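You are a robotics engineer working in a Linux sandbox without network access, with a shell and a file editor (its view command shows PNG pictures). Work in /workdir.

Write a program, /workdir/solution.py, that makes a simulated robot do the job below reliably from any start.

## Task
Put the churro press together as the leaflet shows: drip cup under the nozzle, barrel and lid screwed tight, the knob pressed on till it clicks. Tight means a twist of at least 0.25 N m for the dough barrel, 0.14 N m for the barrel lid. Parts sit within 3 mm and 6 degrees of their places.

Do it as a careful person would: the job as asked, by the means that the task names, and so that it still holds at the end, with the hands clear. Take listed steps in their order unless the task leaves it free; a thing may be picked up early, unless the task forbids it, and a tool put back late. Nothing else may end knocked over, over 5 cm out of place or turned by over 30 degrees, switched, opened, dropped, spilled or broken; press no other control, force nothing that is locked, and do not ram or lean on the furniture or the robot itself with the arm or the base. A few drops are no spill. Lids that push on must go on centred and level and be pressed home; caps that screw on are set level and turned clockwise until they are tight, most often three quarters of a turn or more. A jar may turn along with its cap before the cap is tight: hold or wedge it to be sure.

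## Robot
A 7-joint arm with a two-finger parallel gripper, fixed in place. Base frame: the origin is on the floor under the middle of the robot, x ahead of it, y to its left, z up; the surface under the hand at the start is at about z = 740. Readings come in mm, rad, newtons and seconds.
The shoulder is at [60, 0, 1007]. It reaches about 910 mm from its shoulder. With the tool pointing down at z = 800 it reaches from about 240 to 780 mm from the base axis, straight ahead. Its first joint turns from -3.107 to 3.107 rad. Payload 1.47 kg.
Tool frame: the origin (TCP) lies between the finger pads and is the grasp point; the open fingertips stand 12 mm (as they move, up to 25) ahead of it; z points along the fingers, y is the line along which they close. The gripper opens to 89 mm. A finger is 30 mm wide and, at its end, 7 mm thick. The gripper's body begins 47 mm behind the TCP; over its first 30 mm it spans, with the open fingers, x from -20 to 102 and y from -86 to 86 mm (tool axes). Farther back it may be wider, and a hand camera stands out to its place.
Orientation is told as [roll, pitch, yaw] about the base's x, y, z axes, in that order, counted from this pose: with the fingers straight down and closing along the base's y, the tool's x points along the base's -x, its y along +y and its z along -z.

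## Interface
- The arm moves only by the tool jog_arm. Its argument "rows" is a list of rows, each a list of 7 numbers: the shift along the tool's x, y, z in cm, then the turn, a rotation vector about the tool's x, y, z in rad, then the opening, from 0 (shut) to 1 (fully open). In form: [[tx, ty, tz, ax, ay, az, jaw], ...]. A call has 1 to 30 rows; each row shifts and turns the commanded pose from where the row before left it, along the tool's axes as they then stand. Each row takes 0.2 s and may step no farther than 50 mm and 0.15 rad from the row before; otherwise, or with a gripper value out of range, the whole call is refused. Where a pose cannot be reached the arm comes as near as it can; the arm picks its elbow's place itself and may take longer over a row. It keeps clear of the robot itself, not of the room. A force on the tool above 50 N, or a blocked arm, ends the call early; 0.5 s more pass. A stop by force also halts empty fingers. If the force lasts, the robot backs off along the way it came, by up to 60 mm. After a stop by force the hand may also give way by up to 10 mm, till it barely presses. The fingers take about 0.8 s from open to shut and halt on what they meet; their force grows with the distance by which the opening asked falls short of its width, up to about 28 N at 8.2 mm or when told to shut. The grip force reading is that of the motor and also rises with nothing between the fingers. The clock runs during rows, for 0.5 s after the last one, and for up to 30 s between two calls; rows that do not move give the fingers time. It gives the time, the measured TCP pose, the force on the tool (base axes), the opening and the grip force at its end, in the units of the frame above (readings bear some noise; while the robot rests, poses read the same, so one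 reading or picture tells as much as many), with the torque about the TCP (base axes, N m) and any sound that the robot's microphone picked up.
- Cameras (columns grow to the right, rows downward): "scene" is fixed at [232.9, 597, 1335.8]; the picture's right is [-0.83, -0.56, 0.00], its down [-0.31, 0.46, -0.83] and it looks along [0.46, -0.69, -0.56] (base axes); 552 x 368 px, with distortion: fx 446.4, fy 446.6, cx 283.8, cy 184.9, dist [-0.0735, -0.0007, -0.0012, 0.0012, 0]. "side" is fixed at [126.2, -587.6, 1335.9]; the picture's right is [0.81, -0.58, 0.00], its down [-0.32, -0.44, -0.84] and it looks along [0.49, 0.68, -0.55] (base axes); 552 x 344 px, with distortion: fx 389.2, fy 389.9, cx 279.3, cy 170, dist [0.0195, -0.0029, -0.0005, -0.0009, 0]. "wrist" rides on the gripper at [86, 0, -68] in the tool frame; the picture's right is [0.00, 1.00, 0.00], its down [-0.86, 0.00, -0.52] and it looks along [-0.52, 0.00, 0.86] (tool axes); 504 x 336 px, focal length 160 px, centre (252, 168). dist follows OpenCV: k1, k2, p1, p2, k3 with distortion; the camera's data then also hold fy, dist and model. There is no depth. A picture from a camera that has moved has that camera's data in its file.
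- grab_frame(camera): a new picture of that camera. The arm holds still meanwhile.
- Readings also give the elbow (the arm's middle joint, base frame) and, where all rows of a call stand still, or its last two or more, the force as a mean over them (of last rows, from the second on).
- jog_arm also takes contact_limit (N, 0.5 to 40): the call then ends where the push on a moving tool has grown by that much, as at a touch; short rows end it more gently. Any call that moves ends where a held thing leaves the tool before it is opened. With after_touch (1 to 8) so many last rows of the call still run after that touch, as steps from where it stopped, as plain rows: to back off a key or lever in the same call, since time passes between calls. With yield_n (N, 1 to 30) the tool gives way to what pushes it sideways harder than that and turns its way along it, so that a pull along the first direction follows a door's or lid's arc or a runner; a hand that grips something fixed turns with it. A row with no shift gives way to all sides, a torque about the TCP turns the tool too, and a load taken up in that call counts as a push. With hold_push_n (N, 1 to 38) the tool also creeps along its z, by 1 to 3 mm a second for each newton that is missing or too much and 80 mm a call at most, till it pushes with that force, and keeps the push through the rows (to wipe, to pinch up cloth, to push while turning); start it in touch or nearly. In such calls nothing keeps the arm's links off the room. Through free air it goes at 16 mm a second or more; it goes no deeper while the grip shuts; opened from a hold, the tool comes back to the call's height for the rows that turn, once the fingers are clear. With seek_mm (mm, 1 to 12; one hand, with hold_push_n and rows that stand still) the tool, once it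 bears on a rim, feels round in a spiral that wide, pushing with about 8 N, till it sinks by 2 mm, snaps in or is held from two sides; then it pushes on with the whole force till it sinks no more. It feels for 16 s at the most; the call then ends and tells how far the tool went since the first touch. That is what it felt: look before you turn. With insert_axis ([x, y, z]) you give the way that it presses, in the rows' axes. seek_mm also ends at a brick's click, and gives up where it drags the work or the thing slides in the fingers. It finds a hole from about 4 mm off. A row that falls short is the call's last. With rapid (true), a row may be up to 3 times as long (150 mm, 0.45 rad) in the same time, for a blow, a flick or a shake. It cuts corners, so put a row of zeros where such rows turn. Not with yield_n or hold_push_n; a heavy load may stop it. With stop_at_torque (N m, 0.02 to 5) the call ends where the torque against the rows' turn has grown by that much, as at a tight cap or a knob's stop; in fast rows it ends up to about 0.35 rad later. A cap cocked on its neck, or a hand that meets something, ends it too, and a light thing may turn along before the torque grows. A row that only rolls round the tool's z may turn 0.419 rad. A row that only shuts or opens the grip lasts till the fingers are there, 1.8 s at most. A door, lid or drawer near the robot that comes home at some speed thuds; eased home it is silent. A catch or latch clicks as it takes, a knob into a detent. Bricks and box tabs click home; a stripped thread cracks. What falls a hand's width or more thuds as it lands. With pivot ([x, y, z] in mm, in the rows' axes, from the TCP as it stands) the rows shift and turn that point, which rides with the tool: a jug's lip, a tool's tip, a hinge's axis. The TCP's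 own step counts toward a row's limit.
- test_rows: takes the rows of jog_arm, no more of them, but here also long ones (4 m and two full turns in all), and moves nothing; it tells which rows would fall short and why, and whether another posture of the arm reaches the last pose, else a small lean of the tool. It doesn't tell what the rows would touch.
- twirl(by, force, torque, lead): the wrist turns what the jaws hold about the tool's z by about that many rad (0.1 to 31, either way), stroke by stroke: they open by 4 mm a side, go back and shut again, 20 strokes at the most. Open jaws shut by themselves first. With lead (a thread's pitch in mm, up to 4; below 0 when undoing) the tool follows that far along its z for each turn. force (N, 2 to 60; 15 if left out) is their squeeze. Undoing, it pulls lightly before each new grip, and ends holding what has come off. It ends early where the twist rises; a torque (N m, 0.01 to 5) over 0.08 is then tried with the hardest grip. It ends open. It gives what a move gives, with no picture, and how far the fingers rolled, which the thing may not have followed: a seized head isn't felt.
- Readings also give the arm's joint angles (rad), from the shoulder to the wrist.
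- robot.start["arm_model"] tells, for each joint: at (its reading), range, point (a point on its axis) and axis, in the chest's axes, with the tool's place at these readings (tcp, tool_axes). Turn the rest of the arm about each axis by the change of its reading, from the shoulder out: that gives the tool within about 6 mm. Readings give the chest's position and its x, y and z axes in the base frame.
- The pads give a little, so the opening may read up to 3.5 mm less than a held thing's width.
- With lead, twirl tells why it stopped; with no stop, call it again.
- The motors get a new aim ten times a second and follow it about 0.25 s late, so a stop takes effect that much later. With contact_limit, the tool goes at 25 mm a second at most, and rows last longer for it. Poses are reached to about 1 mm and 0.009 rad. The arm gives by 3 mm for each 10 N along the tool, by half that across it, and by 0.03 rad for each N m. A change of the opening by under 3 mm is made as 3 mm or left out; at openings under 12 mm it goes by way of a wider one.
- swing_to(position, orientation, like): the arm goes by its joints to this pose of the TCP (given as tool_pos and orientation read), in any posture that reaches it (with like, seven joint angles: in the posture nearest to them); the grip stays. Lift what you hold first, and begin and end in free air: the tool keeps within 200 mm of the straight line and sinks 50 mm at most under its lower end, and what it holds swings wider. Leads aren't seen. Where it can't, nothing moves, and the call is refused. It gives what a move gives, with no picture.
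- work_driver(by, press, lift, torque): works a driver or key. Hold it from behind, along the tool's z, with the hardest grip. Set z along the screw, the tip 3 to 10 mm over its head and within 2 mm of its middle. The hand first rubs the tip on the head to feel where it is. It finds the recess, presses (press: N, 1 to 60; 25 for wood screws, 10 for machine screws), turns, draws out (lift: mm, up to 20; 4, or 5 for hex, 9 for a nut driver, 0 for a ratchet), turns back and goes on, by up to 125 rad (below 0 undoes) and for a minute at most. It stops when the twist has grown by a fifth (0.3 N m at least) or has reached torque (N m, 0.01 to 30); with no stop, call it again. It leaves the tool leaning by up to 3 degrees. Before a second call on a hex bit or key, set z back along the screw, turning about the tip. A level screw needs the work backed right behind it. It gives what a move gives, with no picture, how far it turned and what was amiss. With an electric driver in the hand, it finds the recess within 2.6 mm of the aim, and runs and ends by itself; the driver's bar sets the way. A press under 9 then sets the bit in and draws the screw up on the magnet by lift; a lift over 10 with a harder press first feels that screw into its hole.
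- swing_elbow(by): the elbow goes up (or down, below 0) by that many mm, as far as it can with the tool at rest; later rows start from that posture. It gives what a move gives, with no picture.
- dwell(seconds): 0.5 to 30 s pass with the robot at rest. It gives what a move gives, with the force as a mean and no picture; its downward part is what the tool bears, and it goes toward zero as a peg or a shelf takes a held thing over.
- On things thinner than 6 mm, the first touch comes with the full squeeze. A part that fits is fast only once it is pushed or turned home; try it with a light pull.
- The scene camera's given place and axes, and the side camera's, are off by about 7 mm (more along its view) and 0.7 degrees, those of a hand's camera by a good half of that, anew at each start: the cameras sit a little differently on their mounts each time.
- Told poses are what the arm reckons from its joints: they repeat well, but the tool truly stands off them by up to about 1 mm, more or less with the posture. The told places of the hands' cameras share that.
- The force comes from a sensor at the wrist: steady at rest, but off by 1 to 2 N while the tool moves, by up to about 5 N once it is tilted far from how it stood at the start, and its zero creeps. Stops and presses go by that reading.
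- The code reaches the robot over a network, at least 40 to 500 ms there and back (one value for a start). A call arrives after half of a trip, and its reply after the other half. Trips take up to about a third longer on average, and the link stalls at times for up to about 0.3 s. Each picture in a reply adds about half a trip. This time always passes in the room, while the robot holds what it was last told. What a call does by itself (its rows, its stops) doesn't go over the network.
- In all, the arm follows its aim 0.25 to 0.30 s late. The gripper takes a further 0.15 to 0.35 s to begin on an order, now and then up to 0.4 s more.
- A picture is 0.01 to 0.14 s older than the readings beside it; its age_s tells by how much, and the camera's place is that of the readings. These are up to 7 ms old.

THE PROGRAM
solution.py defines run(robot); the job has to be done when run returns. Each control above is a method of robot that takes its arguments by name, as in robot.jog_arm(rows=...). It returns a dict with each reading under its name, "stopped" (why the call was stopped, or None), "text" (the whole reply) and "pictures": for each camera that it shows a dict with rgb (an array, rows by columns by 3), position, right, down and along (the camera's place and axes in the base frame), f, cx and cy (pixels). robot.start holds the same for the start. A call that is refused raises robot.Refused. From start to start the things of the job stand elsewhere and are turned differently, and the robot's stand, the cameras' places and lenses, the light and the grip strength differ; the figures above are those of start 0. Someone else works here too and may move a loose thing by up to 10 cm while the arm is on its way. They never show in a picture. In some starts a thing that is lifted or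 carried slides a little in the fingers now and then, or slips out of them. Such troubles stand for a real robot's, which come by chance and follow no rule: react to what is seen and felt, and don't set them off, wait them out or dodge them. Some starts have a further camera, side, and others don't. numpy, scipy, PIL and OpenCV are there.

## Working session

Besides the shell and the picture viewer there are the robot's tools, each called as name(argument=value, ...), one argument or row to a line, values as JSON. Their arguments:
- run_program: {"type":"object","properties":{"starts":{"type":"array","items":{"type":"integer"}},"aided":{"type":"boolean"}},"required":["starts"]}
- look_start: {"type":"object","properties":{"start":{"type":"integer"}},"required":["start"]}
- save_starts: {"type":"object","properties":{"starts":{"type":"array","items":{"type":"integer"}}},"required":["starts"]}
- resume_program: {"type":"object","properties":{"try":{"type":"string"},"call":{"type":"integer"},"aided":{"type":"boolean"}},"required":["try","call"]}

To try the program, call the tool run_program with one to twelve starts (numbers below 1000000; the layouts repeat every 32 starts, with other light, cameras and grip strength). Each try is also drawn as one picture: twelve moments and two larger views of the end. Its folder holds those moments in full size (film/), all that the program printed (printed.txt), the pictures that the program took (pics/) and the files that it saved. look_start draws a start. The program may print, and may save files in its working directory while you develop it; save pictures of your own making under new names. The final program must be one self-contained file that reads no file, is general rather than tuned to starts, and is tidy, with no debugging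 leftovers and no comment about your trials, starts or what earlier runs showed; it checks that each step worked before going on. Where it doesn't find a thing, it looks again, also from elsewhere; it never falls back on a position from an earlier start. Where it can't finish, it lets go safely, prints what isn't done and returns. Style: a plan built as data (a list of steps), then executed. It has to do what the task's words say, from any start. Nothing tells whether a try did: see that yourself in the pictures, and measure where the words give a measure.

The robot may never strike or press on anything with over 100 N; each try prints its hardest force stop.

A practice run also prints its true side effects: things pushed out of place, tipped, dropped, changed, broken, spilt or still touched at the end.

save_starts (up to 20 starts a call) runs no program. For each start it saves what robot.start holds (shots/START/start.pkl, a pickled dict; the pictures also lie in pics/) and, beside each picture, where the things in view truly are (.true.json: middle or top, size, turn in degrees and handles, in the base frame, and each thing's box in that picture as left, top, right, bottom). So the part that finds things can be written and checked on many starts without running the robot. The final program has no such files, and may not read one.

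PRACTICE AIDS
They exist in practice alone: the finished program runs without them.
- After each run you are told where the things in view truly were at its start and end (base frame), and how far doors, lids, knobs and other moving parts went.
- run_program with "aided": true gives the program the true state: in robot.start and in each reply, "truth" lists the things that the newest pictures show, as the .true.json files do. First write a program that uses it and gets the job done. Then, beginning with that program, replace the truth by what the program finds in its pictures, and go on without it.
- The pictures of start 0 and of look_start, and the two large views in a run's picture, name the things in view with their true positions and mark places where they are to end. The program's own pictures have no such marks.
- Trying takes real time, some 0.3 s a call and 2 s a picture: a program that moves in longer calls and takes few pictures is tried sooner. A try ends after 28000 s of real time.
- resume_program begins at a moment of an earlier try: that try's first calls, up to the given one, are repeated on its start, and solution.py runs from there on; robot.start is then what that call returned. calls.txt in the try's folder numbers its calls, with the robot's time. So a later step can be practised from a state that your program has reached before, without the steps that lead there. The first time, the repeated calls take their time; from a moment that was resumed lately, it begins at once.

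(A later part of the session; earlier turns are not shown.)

```bash
cd /workdir; cat dev/src/1_geometry.py dev/src/2_shapes.py
```

```text
"""Puts the churro press together, finding its parts with the hand camera.

The job is the list PLAN near the end of this file, and run() works through it.
Lengths are in mm, angles in rad and forces in N; places are in the robot's base frame.
"""
import re
from dataclasses import dataclass, replace
from itertools import product

import cv2
import numpy as np
from scipy.ndimage import gaussian_filter, map_coordinates
from scipy.spatial.transform import Rotation

PI = np.pi
UP = np.array([0.0, 0.0, 1.0])
TABLE = 740.0


# ------------------------------------------------------------------ geometry

def turn(vector):
    return Rotation.from_rotvec(vector).as_matrix()


def heading(angle):
    return np.array([np.cos(angle), np.sin(angle), 0.0])


def wrap(angle, period=2 * PI):
    return (angle + period / 2) % period - period / 2


def length(vectors):
    return np.linalg.norm(vectors, axis=-1)


@dataclass(frozen=True)
class Frame:
    """A place p with axes R (as columns)."""
    p: np.ndarray
    R: np.ndarray

    @staticmethod
    def upright(p, yaw=0.0):
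        return Frame(np.array(p, float), turn(yaw * UP))

    def __call__(self, points):
        return np.asarray(points, float) @ self.R.T + self.p

    def __matmul__(self, other):
        return Frame(self(other.p), self.R @ other.R)

    def local(self, points):
        return (points - self.p) @ self.R

    def inverse(self):
        return Frame(-self.p @ self.R, self.R.T)

    def nudged(self, step):
        """Shifted by step[:3] and turned about its own origin by step[3:] hundredths of a rad."""
        return Frame(self.p + step[:3], turn(step[3:] / 100) @ self.R)

    @property
    def yaw(self):
        return np.arctan2(self.R[1, 0], self.R[0, 0])

    @property
    def tilt(self):
        return np.arccos(np.clip(self.R[2, 2], -1, 1))


def slab(start, way, low, high):
    """The stretch of start + t * way that lies between low and high."""
    way = np.where(np.abs(way) < 1e-9, 1e-9, way)
    a, b = (low - start) / way, (high - start) / way
    return np.minimum(a, b), np.maximum(a, b)


def segment(a, b, spacing):
    count = int(np.clip(length(b - a) / spacing, 3, 36))
    share = (np.arange(count)[:, None] + 0.5) / count
    return a + share * (b - a), np.tile((b - a) / length(b - a), (count, 1))


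def circle(middle, radius, spacing):
    angles = np.linspace(0, 2 * PI, int(np.clip(2 * PI * radius / spacing, 12, 72)), endpoint=False)
    out = np.stack([np.cos(angles), np.sin(angles), 0 * angles], 1)
    return middle + radius * out, np.cross(UP, out)


@dataclass(frozen=True)
class Tube:
    """An upright cylinder, perhaps bored; lines names those of its edges that show in a picture."""
    radius: float
    bottom: float
    top: float
    bore: float = 0.0
    lines: tuple = ("top", "bore", "foot", "mouth", "sides")
    x: float = 0.0
    y: float = 0.0

    def edges(self, eye, spacing):
        rims = {"top": (self.radius, self.top), "bore": (self.bore, self.top),
                "foot": (self.radius, self.bottom), "mouth": (self.bore, self.bottom)}
        found = [circle(np.array([self.x, self.y, z]), radius, spacing)
                 for name, (radius, z) in rims.items() if name in self.lines and radius > 0]
        away = np.hypot(eye[0] - self.x, eye[1] - self.y)
        if "sides" in self.lines and away > 1.2 * self.radius:
            for sign in (-1, 1):
                angle = np.arctan2(eye[1] - self.y, eye[0] - self.x) + sign * np.arccos(self.radius / away)
                side = self.radius * heading(angle) + (self.x, self.y, 0)
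                found.append(segment(side + self.bottom * UP, side + self.top * UP, 1.5 * spacing))
        return found

    def hides(self, points, eye, grow):
        way = eye - points
        first, last = slab(points[:, 2], way[:, 2], self.bottom - grow, self.top + grow)
        first, last = np.maximum(first, 0), np.minimum(last, 1)
        start, way = points[:, :2] - (self.x, self.y), way[:, :2]
        nearest = np.clip(-(start * way).sum(1) / ((way * way).sum(1) + 1e-9), first, last)
        radii = [length(start + t[:, None] * way) for t in (nearest, first, last)]
        return (first < last) & (radii[0] < self.radius + grow) & (np.maximum(*radii[1:]) > self.bore - grow)

    def distance(self, points):
        radial = length(points[..., :2] - (self.x, self.y)) - self.radius
        axial = np.maximum(self.bottom - points[..., 2], points[..., 2] - self.top)
        return np.hypot(np.maximum(radial, 0), np.maximum(axial, 0)) + np.minimum(np.maximum(radial, axial), 0)

    def skin(self):
        heights = np.linspace(self.bottom, self.top, 2 + int((self.top - self.bottom) / 20))
        return np.vstack([circle(np.array([self.x, self.y, z]), self.radius, 14)[0] for z in heights])

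    def face(self):
        """Points on the top face."""
        shares = (0.5,) if self.radius - self.bore < 9 else (0.35, 0.7)
        return np.vstack([circle(np.array([self.x, self.y, self.top]), self.bore + s * (self.radius - self.bore), 5)[0]
                          for s in shares])

    def coat(self):
        """Points all over the outside, away from the edges."""
        heights = np.linspace(self.bottom, self.top, 3 + int((self.top - self.bottom) / 35))[1:-1]
        return np.vstack([self.face(), self.face() + (self.bottom - self.top) * UP,
                          *(circle(np.array([self.x, self.y, z]), self.radius, 4)[0] for z in heights)])


@dataclass(frozen=True)
class Ball(Tube):
    """A flattened ball that fills a cylinder; only the upper half of its outline shows."""

    def unit(self, points, grow=0.0):
        half = (self.top - self.bottom) / 2
        return (points - (self.top - half) * UP) / (np.array([self.radius, self.radius, half]) + grow)

    def edges(self, eye, spacing):
        eye, half = self.unit(eye), (self.top - self.bottom) / 2
        axes = Rotation.align_vectors([eye], [UP])[0].as_matrix().T * (self.radius, self.radius, half)
        points, tangents = circle(UP / length(eye), np.sqrt(1 - length(eye) ** -2), spacing / self.radius)
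        shows = points @ axes[:, 2] > 0
        return [(points[shows] @ axes + (self.top - half) * UP, tangents[shows] @ axes)]

    def hides(self, points, eye, grow):
        start, way = self.unit(points, grow), self.unit(eye, grow) - self.unit(points, grow)
        nearest = np.clip(-(start * way).sum(1) / (way * way).sum(1), 0, 1)
        return length(start + nearest[:, None] * way) < 1

    def coat(self):
        half = (self.top - self.bottom) / 2
        return np.vstack([circle((self.top - half + half * np.sin(angle)) * UP, self.radius * np.cos(angle), 4)[0]
                          for angle in (-0.5, 0.2, 0.7, 1.2)])


@dataclass(frozen=True)
class Block:
    """A box, given by its spans along x, y and z."""
    x: tuple
    y: tuple
    z: tuple
    lines: tuple = ("top", "foot")

    @property
    def spans(self):
        return np.sort([self.x, self.y, self.z], 1).T.astype(float)

    @property
    def top(self):
        return max(self.z)

    def outline(self, z, spacing):
        corners = [np.array([self.x[i], self.y[j], z], float) for i, j in ((0, 0), (1, 0), (1, 1), (0, 1))]
        return [segment(corners[k - 1], corners[k], spacing) for k in range(4)]

    def edges(self, eye, spacing):
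        return [line for name, z in zip(("foot", "top"), self.z) if name in self.lines
                for line in self.outline(z, spacing)]

    def hides(self, points, eye, grow):
        low, high = self.spans
        first, last = slab(points, eye - points, low - grow, high + grow)
        return np.maximum(first.max(1), 0) < np.minimum(last.min(1), 1)

    def distance(self, points):
        low, high = self.spans
        out = np.maximum(low - points, points - high)
        return length(np.maximum(out, 0)) + np.minimum(out.max(-1), 0)

    def skin(self):
        low, high = self.spans
        grid = np.array(list(product(*(np.linspace(a, b, 2 + int((b - a) / 13)) for a, b in zip(low, high)))))
        return grid[((grid == low) | (grid == high)).any(1)]

    def face(self):
        low, high = self.spans
        return np.array([[*(low + (u, v, 0) * (high - low))[:2], self.top]
                         for u, v in product(np.linspace(0.1, 0.9, 8), np.linspace(0.15, 0.85, 6))])

    def coat(self):
        return np.vstack([self.face(), self.face() + (min(self.z) - self.top) * UP,
                          *(points for points, _ in self.outline(np.mean(self.z), 20))])


@dataclass(frozen=True)
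class Rim(Block):
    """The low wall round a tray."""
    WALL = 8

    def hides(self, points, eye, grow):
        return np.zeros(len(points), bool)

    def distance(self, points):
        low, high = self.spans
        inside = np.minimum(points - low, high - points)[..., :2].min(-1)
        return np.maximum(super().distance(points), inside - self.WALL)


@dataclass(frozen=True)
class Mapped:
    """A solid as it looks when it is turned or squashed by a matrix, then shifted."""
    solid: object
    matrix: np.ndarray
    shift: np.ndarray = 0.0

    @property
    def top(self):
        return self.skin()[:, 2].max()

    def forth(self, points):
        return points @ self.matrix.T + self.shift

    def back(self, points):
        return (points - self.shift) @ np.linalg.inv(self.matrix).T

    def edges(self, eye, spacing):
        return [(self.forth(points), tangents @ self.matrix.T)
                for points, tangents in self.solid.edges(self.back(eye), spacing)]

    def hides(self, points, eye, grow):
        return self.solid.hides(self.back(points), self.back(eye), grow)

    def skin(self):
        return self.forth(self.solid.skin())

    def face(self):
        return self.forth(self.solid.face())

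    def coat(self):
        return self.forth(self.solid.coat())


# ------------------------------------------------------------------ the things

# Middle and spread of each colour in (red - green) / sum, (green - blue) / sum and log brightness.
COLOURS = {"red": ((0.29, 0.015, 4.7), (0.14, 0.04, 0.9)), "white": ((0.0, 0.0, 5.35), (0.04, 0.04, 0.55)),
           "brass": ((0.10, 0.22, 4.6), (0.06, 0.06, 0.7)), "orange": ((0.21, 0.135, 4.7), (0.07, 0.04, 0.65)),
           "wood": ((0.04, 0.09, 5.4), (0.045, 0.05, 0.3)), "black": ((0.0, 0.0, 3.6), (0.05, 0.05, 0.7)),
           "steel": ((0.0, 0.0, 5.1), (0.05, 0.05, 0.7)), "slate": ((-0.02, -0.02, 4.7), (0.04, 0.04, 0.6)),
           "paper": ((0.0, 0.0, 5.2), (0.04, 0.04, 0.4))}


@dataclass(frozen=True)
class Shape:
    """Solids about the middle of a thing's underside. It is searched for by the top face of the first."""
    colour: str
    solids: tuple
    period: float = 0.0      # the turn after which it looks the same again; 0 for round things
    rest: float = 4.0        # height of its underside over the table, as it is laid out
    shiny: bool = False      # glare may take its colour away
    faint: bool = False      # its outline is too faint between the fingers to tell its distance
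    falls: tuple = ()        # the turns from upright, as rotation vectors, with which it may come to rest after a fall

    @property
    def height(self):
        return max(solid.top for solid in self.solids)

    def distance(self, points):
        return np.min([solid.distance(points) for solid in self.solids], 0)

    def skin(self):
        return np.vstack([solid.skin() for solid in self.solids])


UPRIGHT, ON_SIDE, ON_HEAD = (0, 0, 0), (0, PI / 2, 0), (0, PI, 0)
# The stand's origin lies under its collar; its x axis points to the front, where the cup goes in.
STAND = Shape("red", period=2 * PI, rest=0.0, solids=(
    Block((-49.5, 85.3), (-80, 80), (0, 10.5), lines=("top",)),
    Tube(33, 64, 94, bore=27.5, lines=("top", "bore", "sides")),
    Tube(33, 64, 91.8, bore=25.3, lines=("bore",)),
    Tube(33, 64, 72, bore=15, lines=()),
    Tube(8, 12, 84, y=60, lines=("top",)),
    Tube(8, 12, 84, y=-60, lines=("top",)),
    Block((-7, 7), (32, 60), (66, 82), lines=()),
    Block((-7, 7), (-60, -32), (66, 82), lines=()),
    Block((-33, 28), (30, 34), (12, 20), lines=()),
    Block((-33, 28), (-34, -30), (12, 20), lines=())))
CUP = Shape("white", (Tube(28, 0, 18, bore=24.8, lines=("top", "bore")), Tube(26, 0, 2, lines=("foot",))),
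            falls=(ON_HEAD,))
NOZZLE = Shape("brass", (Tube(24.5, 11.5, 18, bore=8, lines=("top", "foot")), Tube(12, 0, 11.5, lines=())),
               falls=((0, 0.75, 0), ON_HEAD))
RING = Shape("orange", (Tube(24.5, 0, 6, bore=16.7),), rest=12.0)
SUNK_RING = Shape("orange", (replace(RING.solids[0], lines=("bore",)),))
BARREL = Shape("steel", (Tube(24.5, 0, 110, bore=21.8),), falls=(ON_SIDE,))
ROD = Shape("steel", (Tube(3.2, 139, 166, lines=("top", "sides")), Tube(4.8, 16, 139, lines=("sides",))))
PLUNGER = Shape("white", (Tube(20.5, 0, 16), *ROD.solids), falls=((0, 1.69, 0),))
LID = Shape("red", falls=(ON_HEAD,), solids=(
    Tube(29, 10, 19, bore=7, lines=("top", "bore", "mouth")), Tube(29, 0, 19, bore=25.5, lines=("foot", "mouth", "sides"))))
HANDLE = Shape("wood", period=PI, falls=((PI / 2, 0, 0),), solids=(
    Block((-60, 60), (-11, 11), (0, 18)), Tube(6, 0, 17.9, bore=3.9, lines=("bore",))))
KNOB = Shape("black", faint=True, falls=((0, 1.43, 0),), solids=(
    Ball(13.1, 8.7, 24.3), Tube(10.8, 0, 10, lines=("foot", "sides"))))
TRAY_FLOOR = 4.0
TRAY = Shape("slate", (Rim((-130, 130), (-100, 100), (0, 13), lines=("top",)),), period=PI, rest=0.0)
LEAFLET_FOOT = Shape("paper", (Block((0, 20), (-210, 210), (0, 1), lines=("top",)),), period=PI, rest=0.0)
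LEAFLET = Shape("paper", (Block((0, 40), (-215, 215), (0, 320)),))
LEAFLET_LEAN = 0.58


def fingertip(opening):
    """How far the fingertips stand ahead of the TCP."""
    return np.sqrt(55 ** 2 - (opening / 2 - 9) ** 2) - 29.9


def fingers(opening):
    """The fingers with their links, in the tool frame."""
    half, tip = opening / 2, fingertip(opening)
    return [Block((-width, width), (side * half, side * (half + thick)), (tip - far, tip - near), lines=())
            for side in (-1, 1)
            for width, thick, near, far in ((15, 7.5, 0, 18), (15, 14, 18, 42), (12, 26, 42, 62), (12, 42, 62, 95))]


HAND_BODY = (Block((-21, 21), (-50, 50), (-77, -46)), Block((-34, 34), (-52, 52), (-170, -77)),
             Block((-56, -30), (-22, 22), (-130, -80)), Block((20, 85), (-10, 10), (-115, -77)),
             Block((68, 102), (-18, 18), (-88, -50)))


@dataclass(frozen=True)
class Pads:
    """The outline of the finger pads as the hand camera sees it."""
    opening: float
    LINES = np.array([((11, 0, -2.4), (-11, 0, -2.4)), ((-14, 0, -6), (-14, 0, -34)), ((15, 3, -2.2), (15, 5.5, -2.2)),
                      ((15, 7.7, -4), (15, 7.7, -16)), ((15, 8.8, -22), (15, 8.8, -40))])

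    def edges(self, eye, spacing):
        lines = self.LINES + (0, self.opening / 2, fingertip(self.opening))
        return [segment(*(line * (1, side, 1)), spacing) for line in lines for side in (-1, 1)]

    def hides(self, points, eye, grow):
        return np.zeros(len(points), bool)


@dataclass(eq=False)
class Thing:
    name: str
    shape: Shape
    pose: Frame = None

    @property
    def middle(self):
        return self.pose(self.shape.height / 2 * UP)

    def skin(self):
        return self.pose(self.shape.skin())

    def distance(self, points):
        return self.shape.distance(self.pose.local(points))

    def covers(self, point):
        """Whether the thing lies over or under a point; the stand's plate is left out, as things may lie on it."""
        x, y, _ = self.pose.local(point)
        solids = self.shape.solids[self.shape is STAND:]
        return any(solid.distance(np.array([x, y, solid.top - 0.5])) < 3 for solid in solids)
```

```bash
cd /workdir; cat dev/src/3_vision.py dev/src/4_arm.py
```

```text
# ------------------------------------------------------------------ seeing

SURE = 0.38
# How a thing may be off its supposed pose, as rows for Sight.fit.
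ON_LEVEL = np.diag([5, 5, 0, 0, 0, 5])
RESTING = np.diag([5, 5, 1.5, 0, 0, 5])
ANYHOW = np.diag([5, 5, 4, 8, 8, 8])
WIDE_REACHES = (5, 5, 3.5, 2.2, 1.5)


def camera_frame(picture):
    u, _, v = np.linalg.svd(np.stack([picture[axis] for axis in ("right", "down", "along")], 1))
    return Frame(np.array(picture["position"], float), u @ v)


def likeness(rgb, colour, shade=1.0):
    """How well pixels fit a named colour, from 0 to 1."""
    total = rgb.sum(-1) + 30
    red, green, blue = np.moveaxis(rgb, -1, 0)
    traits = np.stack([(red - green) / total, (green - blue) / total, np.log(shade * total / 3)], -1)
    middle, spread = COLOURS[colour]
    glare = 0.35 * (rgb.max(-1) > 235)
    return np.maximum(np.exp(-0.5 * (((traits - middle) / spread) ** 2).sum(-1)), glare)


class View:
    """A picture of the hand camera; rig is that camera's told pose on the tool."""
    PALM = (30, 0, -47)     # the gripper's body fills the picture below this point of the tool frame

    def __init__(self, picture, rig, opening):
        self.image = gaussian_filter(picture["rgb"].astype(np.float32), (0.6, 0.6, 0))
        self.focal, self.middle = picture["f"], np.array([picture["cx"], picture["cy"]]) - 0.5
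        self.told = camera_frame(picture)
        self.tool = self.told @ rig.inverse()
        self.hand = Thing("fingers", Shape("black", (*fingers(opening), Pads(opening))), self.tool)
        self.earlier = None     # a view of the bare background from the same place

    def pixels(self, camera, points):
        seen = camera.local(points)
        return self.middle + self.focal * seen[..., :2] / np.maximum(seen[..., 2:], 1.0)

    def frames(self, camera, points):
        """Which points lie inside the picture."""
        column, row = np.moveaxis(self.pixels(camera, points), -1, 0)
        return ((camera.local(points)[..., 2] > 20) & (row > 4) & (row < self.pixels(camera, self.tool(self.PALM))[1])
                & (column > 4) & (column < self.image.shape[1] - 5))

    def colours(self, pixels):
        where = [pixels[..., 1], pixels[..., 0]]
        return np.stack([map_coordinates(self.image[..., k], where, order=1, mode="nearest") for k in range(3)], -1)

    def edges(self, pixels, normals, reach):
        """Offset (px) of the best colour edge along each normal, and how far it can be trusted (0 to 1)."""
        grain = max(0.25, reach / 10)
        steps = grain * np.arange(-np.ceil(reach / grain) - 4, np.ceil(reach / grain) + 5)
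        colours = self.colours(pixels[:, None] + normals[:, None] * steps[:, None])
        slope, steps = length(colours[:, 4:] - colours[:, :-4]), steps[2:-2]
        peaks = (slope[:, 1:-1] >= slope[:, 2:]) & (slope[:, 1:-1] > slope[:, :-2])
        worth = slope[:, 1:-1] * peaks * np.exp(-(steps[1:-1] / reach) ** 2)
        rows, best = np.arange(len(pixels)), worth.argmax(1) + 1
        before, peak, after = (slope[rows, best + k] for k in (-1, 0, 1))
        between = np.clip(0.5 * (before - after) / np.minimum(before - 2 * peak + after, -1e-6), -1, 1)
        faint = 2.2 + 0.045 * colours.mean((1, 2))
        return steps[best] + grain * between, peaks.any(1) * peak ** 2 / (peak ** 2 + faint ** 2)


class Sight:
    """Finds things in views and measures them by their edges."""

    def __init__(self):
        self.mount = Frame.upright((0, 0, 0))     # where the camera truly sits, in its told frame

    def camera(self, view):
        return view.told @ self.mount

    def visible(self, view, thing, points, others):
        camera = self.camera(view)
        free = view.frames(camera, points)
        for other in {thing, view.hand, *others} - {None} if thing is not view.hand else ():
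            local, eye = other.pose.local(points), other.pose.local(camera.p)
            for solid in other.shape.solids:
                free &= ~solid.hides(local, eye, -0.15 if other is thing else 0.6)
        return free

    def match(self, view, thing, others, reach):
        """The thing's visible edge points (in its own frame), each with the edge found next to it."""
        camera = self.camera(view)
        eye = thing.pose.local(camera.p)
        spacing = 3 * length(eye) / view.focal
        points, tangents = (np.vstack(rows) for rows in zip(
            *(line for solid in thing.shape.solids for line in solid.edges(eye, spacing))))
        free = self.visible(view, thing, thing.pose(points), others)
        points, tangents = points[free], tangents[free]
        pixels = view.pixels(camera, thing.pose(points))
        along = view.pixels(camera, thing.pose(points + 0.1 * tangents)) - pixels
        normals = along[:, ::-1] * (1, -1) / (length(along)[:, None] + 1e-9)
        offset, trust = view.edges(pixels, normals, reach)
        return points, normals, pixels + normals * offset[:, None], trust, offset

    def fit(self, views, freedoms, others=(), mount=None, reaches=(3.5, 2.2, 1.5, 1.2)):
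        """Moves things till their edges lie on those in the views.

        freedoms tells for each thing how it may move: six rows of steps as for Frame.nudged, each as
        large as is plausible. With mount, such rows for the camera, that is fitted along with them.
        """
        things = list(freedoms)
        others = {*things, *others}
        starts, mount_start = [thing.pose for thing in things], self.mount
        bases = [*freedoms.values(), np.zeros((6, 6)) if mount is None else mount]
        state = np.zeros((len(bases), 6))
        for reach in reaches:
            matches = [(view, thing, self.match(view, thing, others, reach))
                       for view in views for thing in things + [view.hand] * (mount is not None)]
            for _ in range(3):
                normal, pull = np.eye(state.size), -state.ravel()
                for view, thing, (points, normals, found, trust, _) in matches:
                    camera, pose = self.camera(view), thing.pose
                    seen = camera.local(pose(points))
                    miss = ((view.pixels(camera, pose(points)) - found) * normals).sum(1)
                    slope = np.c_[normals, -(normals * seen[:, :2]).sum(1) / seen[:, 2]] * view.focal / seen[:, 2:]
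                    rows = np.zeros((len(points), *state.shape))
                    rows[:, -1] = -np.c_[slope, np.cross(seen, slope) / 100] @ bases[-1].T
                    if thing in freedoms:
                        way = slope @ camera.R.T
                        rows[:, things.index(thing)] = np.c_[way, np.cross(points @ pose.R.T, way) / 100] @ freedoms[thing].T
                    rows = rows.reshape(-1, state.size)
                    weight = 2 * trust / (1 + (miss / (0.25 * reach)) ** 2)
                    normal += rows.T @ (weight[:, None] * rows)
                    pull = pull - rows.T @ (weight * miss)
                state += np.linalg.solve(normal, pull).reshape(state.shape)
                for thing, start, base, amounts in zip(things, starts, bases, state):
                    thing.pose = start.nudged(amounts @ base)
                self.mount = mount_start.nudged(state[-1] @ bases[-1])

    def marks(self, views, thing, others):
        """How well the views bear out each of the thing's visible edge points, from 0 to 1."""
        matches = [self.match(view, thing, others, 1.2) for view in views]
        return np.concatenate([trust * np.exp(-(offset / 0.7) ** 2) for *_, trust, offset in matches])

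    def support(self, views, thing, others=()):
        """The share of the thing's visible edges that the views bear out; 0 if too little of it shows."""
        marks = self.marks(views, thing, others)
        return marks.sum() / max(len(marks), 16)

    def find_mount(self, views):
        """Places the camera on the hand by the outline of the open fingers."""
        tries = []
        for shift in product((-5, 5), (0,), (-12, 0, 12)):
            self.mount = Frame.upright(shift)
            self.fit(views, {}, mount=np.diag([6, 6, 10, 0, 0, 1.0]), reaches=(10, 7, 5, 3, 2))
            tries.append((sum(self.support([view], view.hand) for view in views), self.mount))
        self.mount = max(tries, key=lambda entry: entry[0])[1]

    def blot(self, view, things):
        """Paints some things out of a view, which leaves the background."""
        for thing in things:
            pixels = view.pixels(self.camera(view), thing.skin()).astype(np.int32)
            cv2.fillConvexPoly(view.image, cv2.convexHull(pixels), (999, 999, 999))

    def resemblance(self, view, points, colour, shades=(1.0,)):
        """How well the view has a colour at some points, from 0 to 1; what is known background does not count."""
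        rgb = view.colours(view.pixels(self.camera(view), points))
        marks = np.max([likeness(rgb, colour, shade) for shade in shades], 0)
        if view.earlier:
            before = view.earlier.colours(view.earlier.pixels(self.camera(view.earlier), points))
            marks = marks * np.minimum(np.abs(np.log((rgb + 20) / (before + 20))).max(-1) / 0.2, 1) ** 2
        return marks

    def tint(self, views, thing, others=()):
        """How well the visible part of the thing's first solid has its colour, in the light or in the hand's shade."""
        points, marks = thing.pose(thing.shape.solids[0].coat()), []
        for view in views:
            shades = (1.0, 2.0) if length(thing.pose.p - view.tool.p) < 150 else (1.0,)
            shown = points[self.visible(view, thing, points, others)]
            marks.extend(self.resemblance(view, shown, thing.shape.colour, shades))
        return sum(marks) / max(len(marks), 4)

    def plan_view(self, views, grid, colour, others):
        """Maps of the views on a level grid: two that tell the strength and direction of edges, and one of a colour."""
        maps, cover, coarse = 0.0, 0.0, grid[::4, ::4]
        for view in views:
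            rgb = view.colours(view.pixels(self.camera(view), grid))
            dx, dy = np.gradient(rgb, axis=(0, 1))
            xx, xy, yy = (gaussian_filter((a * b).sum(-1), 0.8) for a, b in ((dx, dx), (dx, dy), (dy, dy)))
            shown = self.visible(view, None, coarse.reshape(-1, 3), others).reshape(coarse.shape[:2])
            shown = np.kron(shown, np.ones((4, 4)))[:grid.shape[0], :grid.shape[1]]
            traits = [(yy - xx) / (xx + yy + 60), -2 * xy / (xx + yy + 60), self.resemblance(view, grid, colour)]
            maps, cover = maps + shown * np.stack(traits), cover + shown
        return (maps / np.maximum(cover, 1)).astype(np.float32)

    def guesses(self, views, shape, height, area, count, others=(), fall=UPRIGHT):
        """The likeliest poses of a shape that rests at a height within an area, by its outline and colour from above."""
        lie, aslant = turn(fall), abs(np.sin(length(fall))) > 0.1
        solids = [Mapped(solid, lie) for solid in shape.solids[:None if aslant else 1]]
        lines = [line for solid in solids for line in solid.edges(1e4 * UP, 1.0) if len(line[0]) > 1]
        outline, tangents = (np.vstack(rows) for rows in zip(*lines))
        shares = np.concatenate([length(np.gradient(points[:, :2], axis=0)).clip(0, 8) for points, _ in lines])
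        middle = np.r_[(outline.min(0) + outline.max(0))[:2] / 2, (shape.skin() @ lie.T)[:, 2].min()]
        outline, inside = outline - middle, (solids[0].coat() if aslant else solids[0].face()) - middle
        extent = length(outline[:, :2]).max()
        cell = 2.0 if extent < 70 else 3.0
        size = int(extent / cell) + 2
        level = height + (outline[:, 2].mean() if aslant else outline[:, 2].max())
        grid = np.stack(np.meshgrid(*(np.arange(a - size * cell, b + size * cell, cell) for a, b in zip(*area)),
                                    [level], indexing="ij"), -1)[:, :, 0]
        maps = self.plan_view(views, grid, shape.colour, others)

        def average(layer, points, weights):
            kernel = np.zeros((2 * size + 1, 2 * size + 1), np.float32)
            np.add.at(kernel, tuple(np.round(points[:, :2] / cell).astype(int).T + size), weights)
            return cv2.filter2D(maps[layer], -1, kernel)[size:-size, size:-size]

        span = PI if aslant else PI / 2
        yaws = np.arange(-span, span, 2 * cell / extent) if aslant or shape.period else np.zeros(1)
        scores, shares = [], shares / shares.sum()
        for yaw in yaws:
            axes, angles = turn(yaw * UP).T, 2 * (np.arctan2(tangents[:, 1], tangents[:, 0]) + yaw)
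            edge = sum(average(k, outline @ axes, shares * wave(angles)) for k, wave in enumerate((np.cos, np.sin)))
            scores.append(np.maximum(edge, 0) * (0.1 + average(2, inside @ axes, 1 / len(inside))))
        best, which, places = np.max(scores, 0), np.argmax(scores, 0), grid[size:-size, size:-size, :2]
        poses = []
        for _ in range(count):
            peak = np.unravel_index(best.argmax(), best.shape)
            for flip in (0, PI) if shape.period > PI else (0,):
                poses.append(Frame.upright((*places[peak], height), yaws[which[peak]] + flip) @ Frame(-middle, lie))
            best[length(places - places[peak]) < 0.7 * extent] = 0
        return poses

    def merit(self, views, thing, others):
        """How surely the thing is where it is supposed to be; SURE or more if it is."""
        least = 0.8 if thing.shape.shiny else 0.3
        return self.support(views, thing, others) * min(1.0, least + 2 * self.tint(views, thing, others))

    def choose(self, views, thing, others, poses, freedom, reaches, sure=SURE):
        """Fits the thing from some poses, the likeliest first, and gives it the best outcome if that is a sure one."""
        others = [other for other in others if other is not thing]
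        best, found = -1.0, None
        for pose in poses:
            guess = replace(thing, pose=pose)
            self.fit(views, {guess: freedom}, others, reaches=reaches)
            merit = self.merit(views, guess, others)
            if merit > best + 0.04:
                best, found = merit, guess.pose
        if best >= sure:
            thing.pose = found
        return best >= sure

    def confirm(self, views, thing, others, freedom=RESTING, shifts=(0,)):
        """Refines the thing's pose if it is about where it was supposed to be, or at one of the shifts from there."""
        poses = [Frame(thing.pose.p + shift, thing.pose.R) for shift in shifts]
        return self.choose(views, thing, others, poses, freedom, (5, 3.5, 2.2, 1.5, 1.2))

    def search(self, views, thing, others, area, fallen=False, barred=()):
        """Looks for the thing in an area, but not at the barred places; with fallen also for one that is not upright."""
        others = [other for other in others if other is not thing]
        poses = self.guesses(views, thing.shape, TABLE + thing.shape.rest, area, 5, others)
        for fall in thing.shape.falls if fallen else ():
            poses += self.guesses(views, thing.shape, TABLE + TRAY_FLOOR, area, 4, others, fall)
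        middles = [replace(thing, pose=pose).middle for pose in poses]
        poses = [pose for pose, middle in zip(poses, middles) if not any(other.covers(middle) for other in others)
                 and all(length(middle - place) > 20 for place in barred)]
        if fallen:
            return self.choose(views, thing, others, poses, ANYHOW, WIDE_REACHES, SURE - 0.1)
        return self.choose(views, thing, others, poses, np.diag([5, 5, 5, 0, 0, 5]), WIDE_REACHES)

    def study(self, views, thing, others, gap_under):
        """Works out from close views how a thing lies about its supposed middle; False if it isn't there."""
        shape, others = thing.shape, [other for other in others if other is not thing]
        centre = Frame.upright(-shape.height / 2 * UP)
        extent = length(centre(shape.skin())).max()
        along = thing.pose.R[:, 0 if shape.period else 2]
        yaws = np.arctan2(along[1], along[0]) + np.arange(0, 2 * PI, PI / 4 if extent < 40 else PI)
        lies = [turn(yaw * UP) @ turn(fall) for fall in (UPRIGHT, *shape.falls)
                for yaw in yaws[:None if abs(np.sin(length(fall))) > 0.1 else 1]]
        starts = [(lies[0], np.diag([5, 5, 4, 0, 0, 8]), 1.15)]
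        for lie in lies:
            axes = lie.T[1:] if shape.period else lie.T[:2]
            freedom = np.r_[ANYHOW[:3], np.c_[np.zeros((2, 3)), 8 * axes], np.zeros((1, 6))]
            starts += [(turn(min(8 / extent, 0.3) * axis) @ lie, freedom, 1.0) for axis in (0 * UP, *axes, *-axes)]
        tries = []
        for lie, freedom, favour in starts:
            guess = replace(thing, pose=Frame(thing.middle, lie) @ centre)
            self.fit(views, {guess: freedom}, others, reaches=(7, *WIDE_REACHES, 1.2))
            evidence = np.maximum((self.marks(views, guess, others) - 0.25).sum(), 1e-3)
            tries.append((favour * evidence / (1 + (gap_under(guess) / 6) ** 2), guess))
        best = max(tries, key=lambda entry: entry[0])[1]
        thing.pose = best.pose
        return self.merit(views, best, others) >= SURE


# ------------------------------------------------------------------ moving

SHOULDER = np.array([60.0, 0.0, 1007.0])
ARM_RADIUS = 52.0
WIDE = 88.7     # the gripper's full opening
GIVE = 0.29     # mm that the arm gives, at the least, for each newton along the tool


class Setback(Exception):
    """Something did not go as planned; the step may be tried again."""


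def azimuth(point):
    return np.arctan2(point[1] - SHOULDER[1], point[0] - SHOULDER[0])


@dataclass(frozen=True)
class Stance:
    """A pose of the tool, fingers down. The camera is on the side it is facing; lean swings the tips that way."""
    p: np.ndarray
    facing: float
    lean: float = 0.0

    @property
    def frame(self):
        return Frame(self.p, turn(self.facing * UP) @ turn((0, -self.lean, 0)) @ np.diag([1.0, -1.0, -1.0]))

    @staticmethod
    def putting(point, place, facing, lean=0.0):
        """The stance that puts a point of the tool frame at a place."""
        return Stance(place - Stance(np.zeros(3), facing, lean).frame(point), facing, lean)

    def moved(self, shift):
        return replace(self, p=self.p + shift)

    def toward(self, other, share):
        return Stance(self.p + share * (other.p - self.p), self.facing + share * (other.facing - self.facing),
                      self.lean + share * (other.lean - self.lean))

    def path(self, other, spacing):
        """Stances on the straight way to another, with no part of the hand going much farther than spacing between them."""
        way = length(other.p - self.p) + 100 * np.hypot(other.facing - self.facing, other.lean - self.lean)
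        count = int(way / spacing) + 1
        return [self.toward(other, (k + 1) / count) for k in range(count)]

    def arm_line(self):
        """Points along the middle of the wrist and the forearm, where these lie lowest."""
        wrist = self.frame((0, 0, -247))
        toward = (SHOULDER - wrist) / length(SHOULDER - wrist)
        return np.array([self.frame((0, 0, -205)), *(wrist + way * toward for way in range(0, 300, 40))])

    def slack(self):
        """How much farther the arm could stretch."""
        frame = self.frame
        x, y, z = frame.local(SHOULDER) + (0, 0, 247)
        return 649 - np.hypot(z, np.hypot(x, y) - 76)

    def reachable(self):
        return 7 < self.slack() < 330 and abs(self.facing - azimuth(self.p)) < 2.3

    def drawn_in(self):
        """The nearest stance toward the robot that the arm can stretch to."""
        stance = self
        while stance.slack() < 9 and stance.p[0] > 300:
            stance = stance.moved(-4 * heading(azimuth(self.p)))
        return stance


class Arm:
    """The robot's controls in terms of stances."""

    def __init__(self, robot):
        self.robot = robot
        self.clicked = False    # whether a click was heard since this was last cleared
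        self.read(robot.start)
        self.jaw = min(self.opening, WIDE)
        self.rigs = [self.tool.inverse() @ camera_frame(robot.start["pictures"]["wrist"])]

    def read(self, reply):
        axes = Rotation.from_euler("xyz", reply["orientation"]).as_matrix() @ np.diag([-1.0, 1.0, -1.0])
        self.tool = Frame(np.array(reply["tool_pos"], float), axes)
        self.opening, self.joints = reply["opening"], reply["joint angles"]
        self.force = np.array(reply.get("mean force", reply["wrist_force"]), float)
        self.stopped = reply["stopped"]
        self.clicked |= bool(re.search("heard:.*(snap|click)", reply["text"]))

    @property
    def stance(self):
        rough = self.joints[0] - self.joints[6]
        facing = np.arctan2(self.tool.R[0, 1], -self.tool.R[1, 1])
        return Stance(self.tool.p, rough + wrap(facing - rough), np.arcsin(self.tool.R[2, 0]))

    def look(self):
        """A view of the hand camera. Each one adds to what is known of that camera's told pose on the tool."""
        picture = self.robot.grab_frame(camera="wrist")["pictures"]["wrist"]
        self.rigs.append(self.tool.inverse() @ camera_frame(picture))
        rig = Frame(np.mean([rig.p for rig in self.rigs], 0), Rotation.from_matrix([rig.R for rig in self.rigs]).mean().as_matrix())
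        view = View(picture, rig, self.opening)
        self.tool = view.tool
        return view

    def jog(self, steps, **options):
        """Runs steps (shift in mm and turn, both in the tool's axes) till they end or one is stopped."""
        rows = [[*(float(mm) / 10 for mm in step[:3]), *map(float, step[3:]), self.jaw / WIDE] for step in steps]
        for first in range(0, len(rows), 30):
            self.read(self.robot.jog_arm(rows=rows[first:first + 30], **options))
            if self.stopped:
                return

    def steps(self, goal, pace):
        start = self.stance
        swing = np.hypot(goal.facing - start.facing, goal.lean - start.lean)
        count = int(max(length(goal.p - start.p) / pace, swing / 0.12)) + 1
        frames = [self.tool] + [start.toward(goal, (k + 1) / count).frame for k in range(count)]
        changes = [a.inverse() @ b for a, b in zip(frames, frames[1:])]
        return [np.r_[change.p, Rotation.from_matrix(change.R).as_rotvec()] for change in changes]

    def move(self, goal, pace=35.0):
        """Goes straight to a stance through free air."""
        for _ in range(3):
            self.jog(self.steps(goal, pace) + [np.zeros(6)])
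            if self.stopped:
                raise Setback(f"the arm was stopped: {self.stopped}")
            if length(self.tool.p - goal.p) < 4:
                return
        raise Setback("the arm did not get where it was sent")

    def settle(self, goal, point=(0, 0, 0), within=0.8):
        """Trims the pose till a point of the tool frame is right over the place it has in the goal."""
        for _ in range(4):
            miss = goal.frame(point) - self.tool(point)
            askew = Rotation.from_matrix(self.tool.R.T @ goal.frame.R).as_rotvec()
            if length(miss[:2]) < within and abs(miss[2]) < 1 and length(askew) < 0.016:
                return
            askew *= 0.8 * (length(askew) > 0.013)
            gain = 0.6 if length(miss) < 1.5 else 1.0
            self.jog([np.r_[gain * miss @ self.tool.R - np.cross(askew, point), askew], np.zeros(6)])
            if self.stopped:
                raise Setback(f"the arm was stopped: {self.stopped}")

    def feel(self, shift, pace=2.0, limit=4.0):
        """Shifts the tool slowly; True if it met something on the way."""
        count = int(length(shift) / pace) + 1
        self.jog([np.r_[shift @ self.tool.R / count, 0, 0, 0]] * count, contact_limit=limit)
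        if self.stopped and "as much as was asked" not in self.stopped:
            raise Setback(f"the arm was stopped: {self.stopped}")
        return bool(self.stopped)

    def press(self, force, rows=5, **options):
        """Pushes straight down."""
        self.jog([np.zeros(6)] * rows, hold_push_n=force, insert_axis=(-UP @ self.tool.R).tolist(), **options)

    def press_till_click(self, limit):
        """Pushes down harder and harder, up to a limit, and eases off again."""
        down, depth = np.r_[-UP @ self.tool.R, 0, 0, 0], 0.0
        while not self.clicked and self.force[2] < limit - 3 and depth < 60:
            step = min(GIVE * (limit - self.force[2]), 6)
            self.jog([step / 2 * down] * 2 + [np.zeros(6)] * 2)
            depth += step
            if self.stopped:
                return
        self.jog([-depth / 5 * down] * 5)

    def grip(self, opening):
        self.jaw = min(opening, WIDE)
        self.jog([np.zeros(6)])

    def tighten(self, torque, lead):
        """Turns what is between the fingers clockwise, stroke by stroke; True if the twist rose to the torque."""
        for _ in range(3):
            self.read(self.robot.twirl(by=16, force=25, torque=torque, lead=lead))
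            self.jaw = min(self.opening, WIDE)
            if self.stopped:
                break
        return "torque" in (self.stopped or "")

    def unwind(self, goal):
        """Swings to a stance with the elbow up and the other joints near the middle of their ranges."""
        angles = Rotation.from_matrix(goal.frame.R @ np.diag([-1.0, 1.0, -1.0])).as_euler("xyz")
        self.read(self.robot.swing_to(position=goal.p.tolist(), orientation=angles.tolist(), like=[0, 0, 0, 1.6, 0, 1.6, 0]))
```

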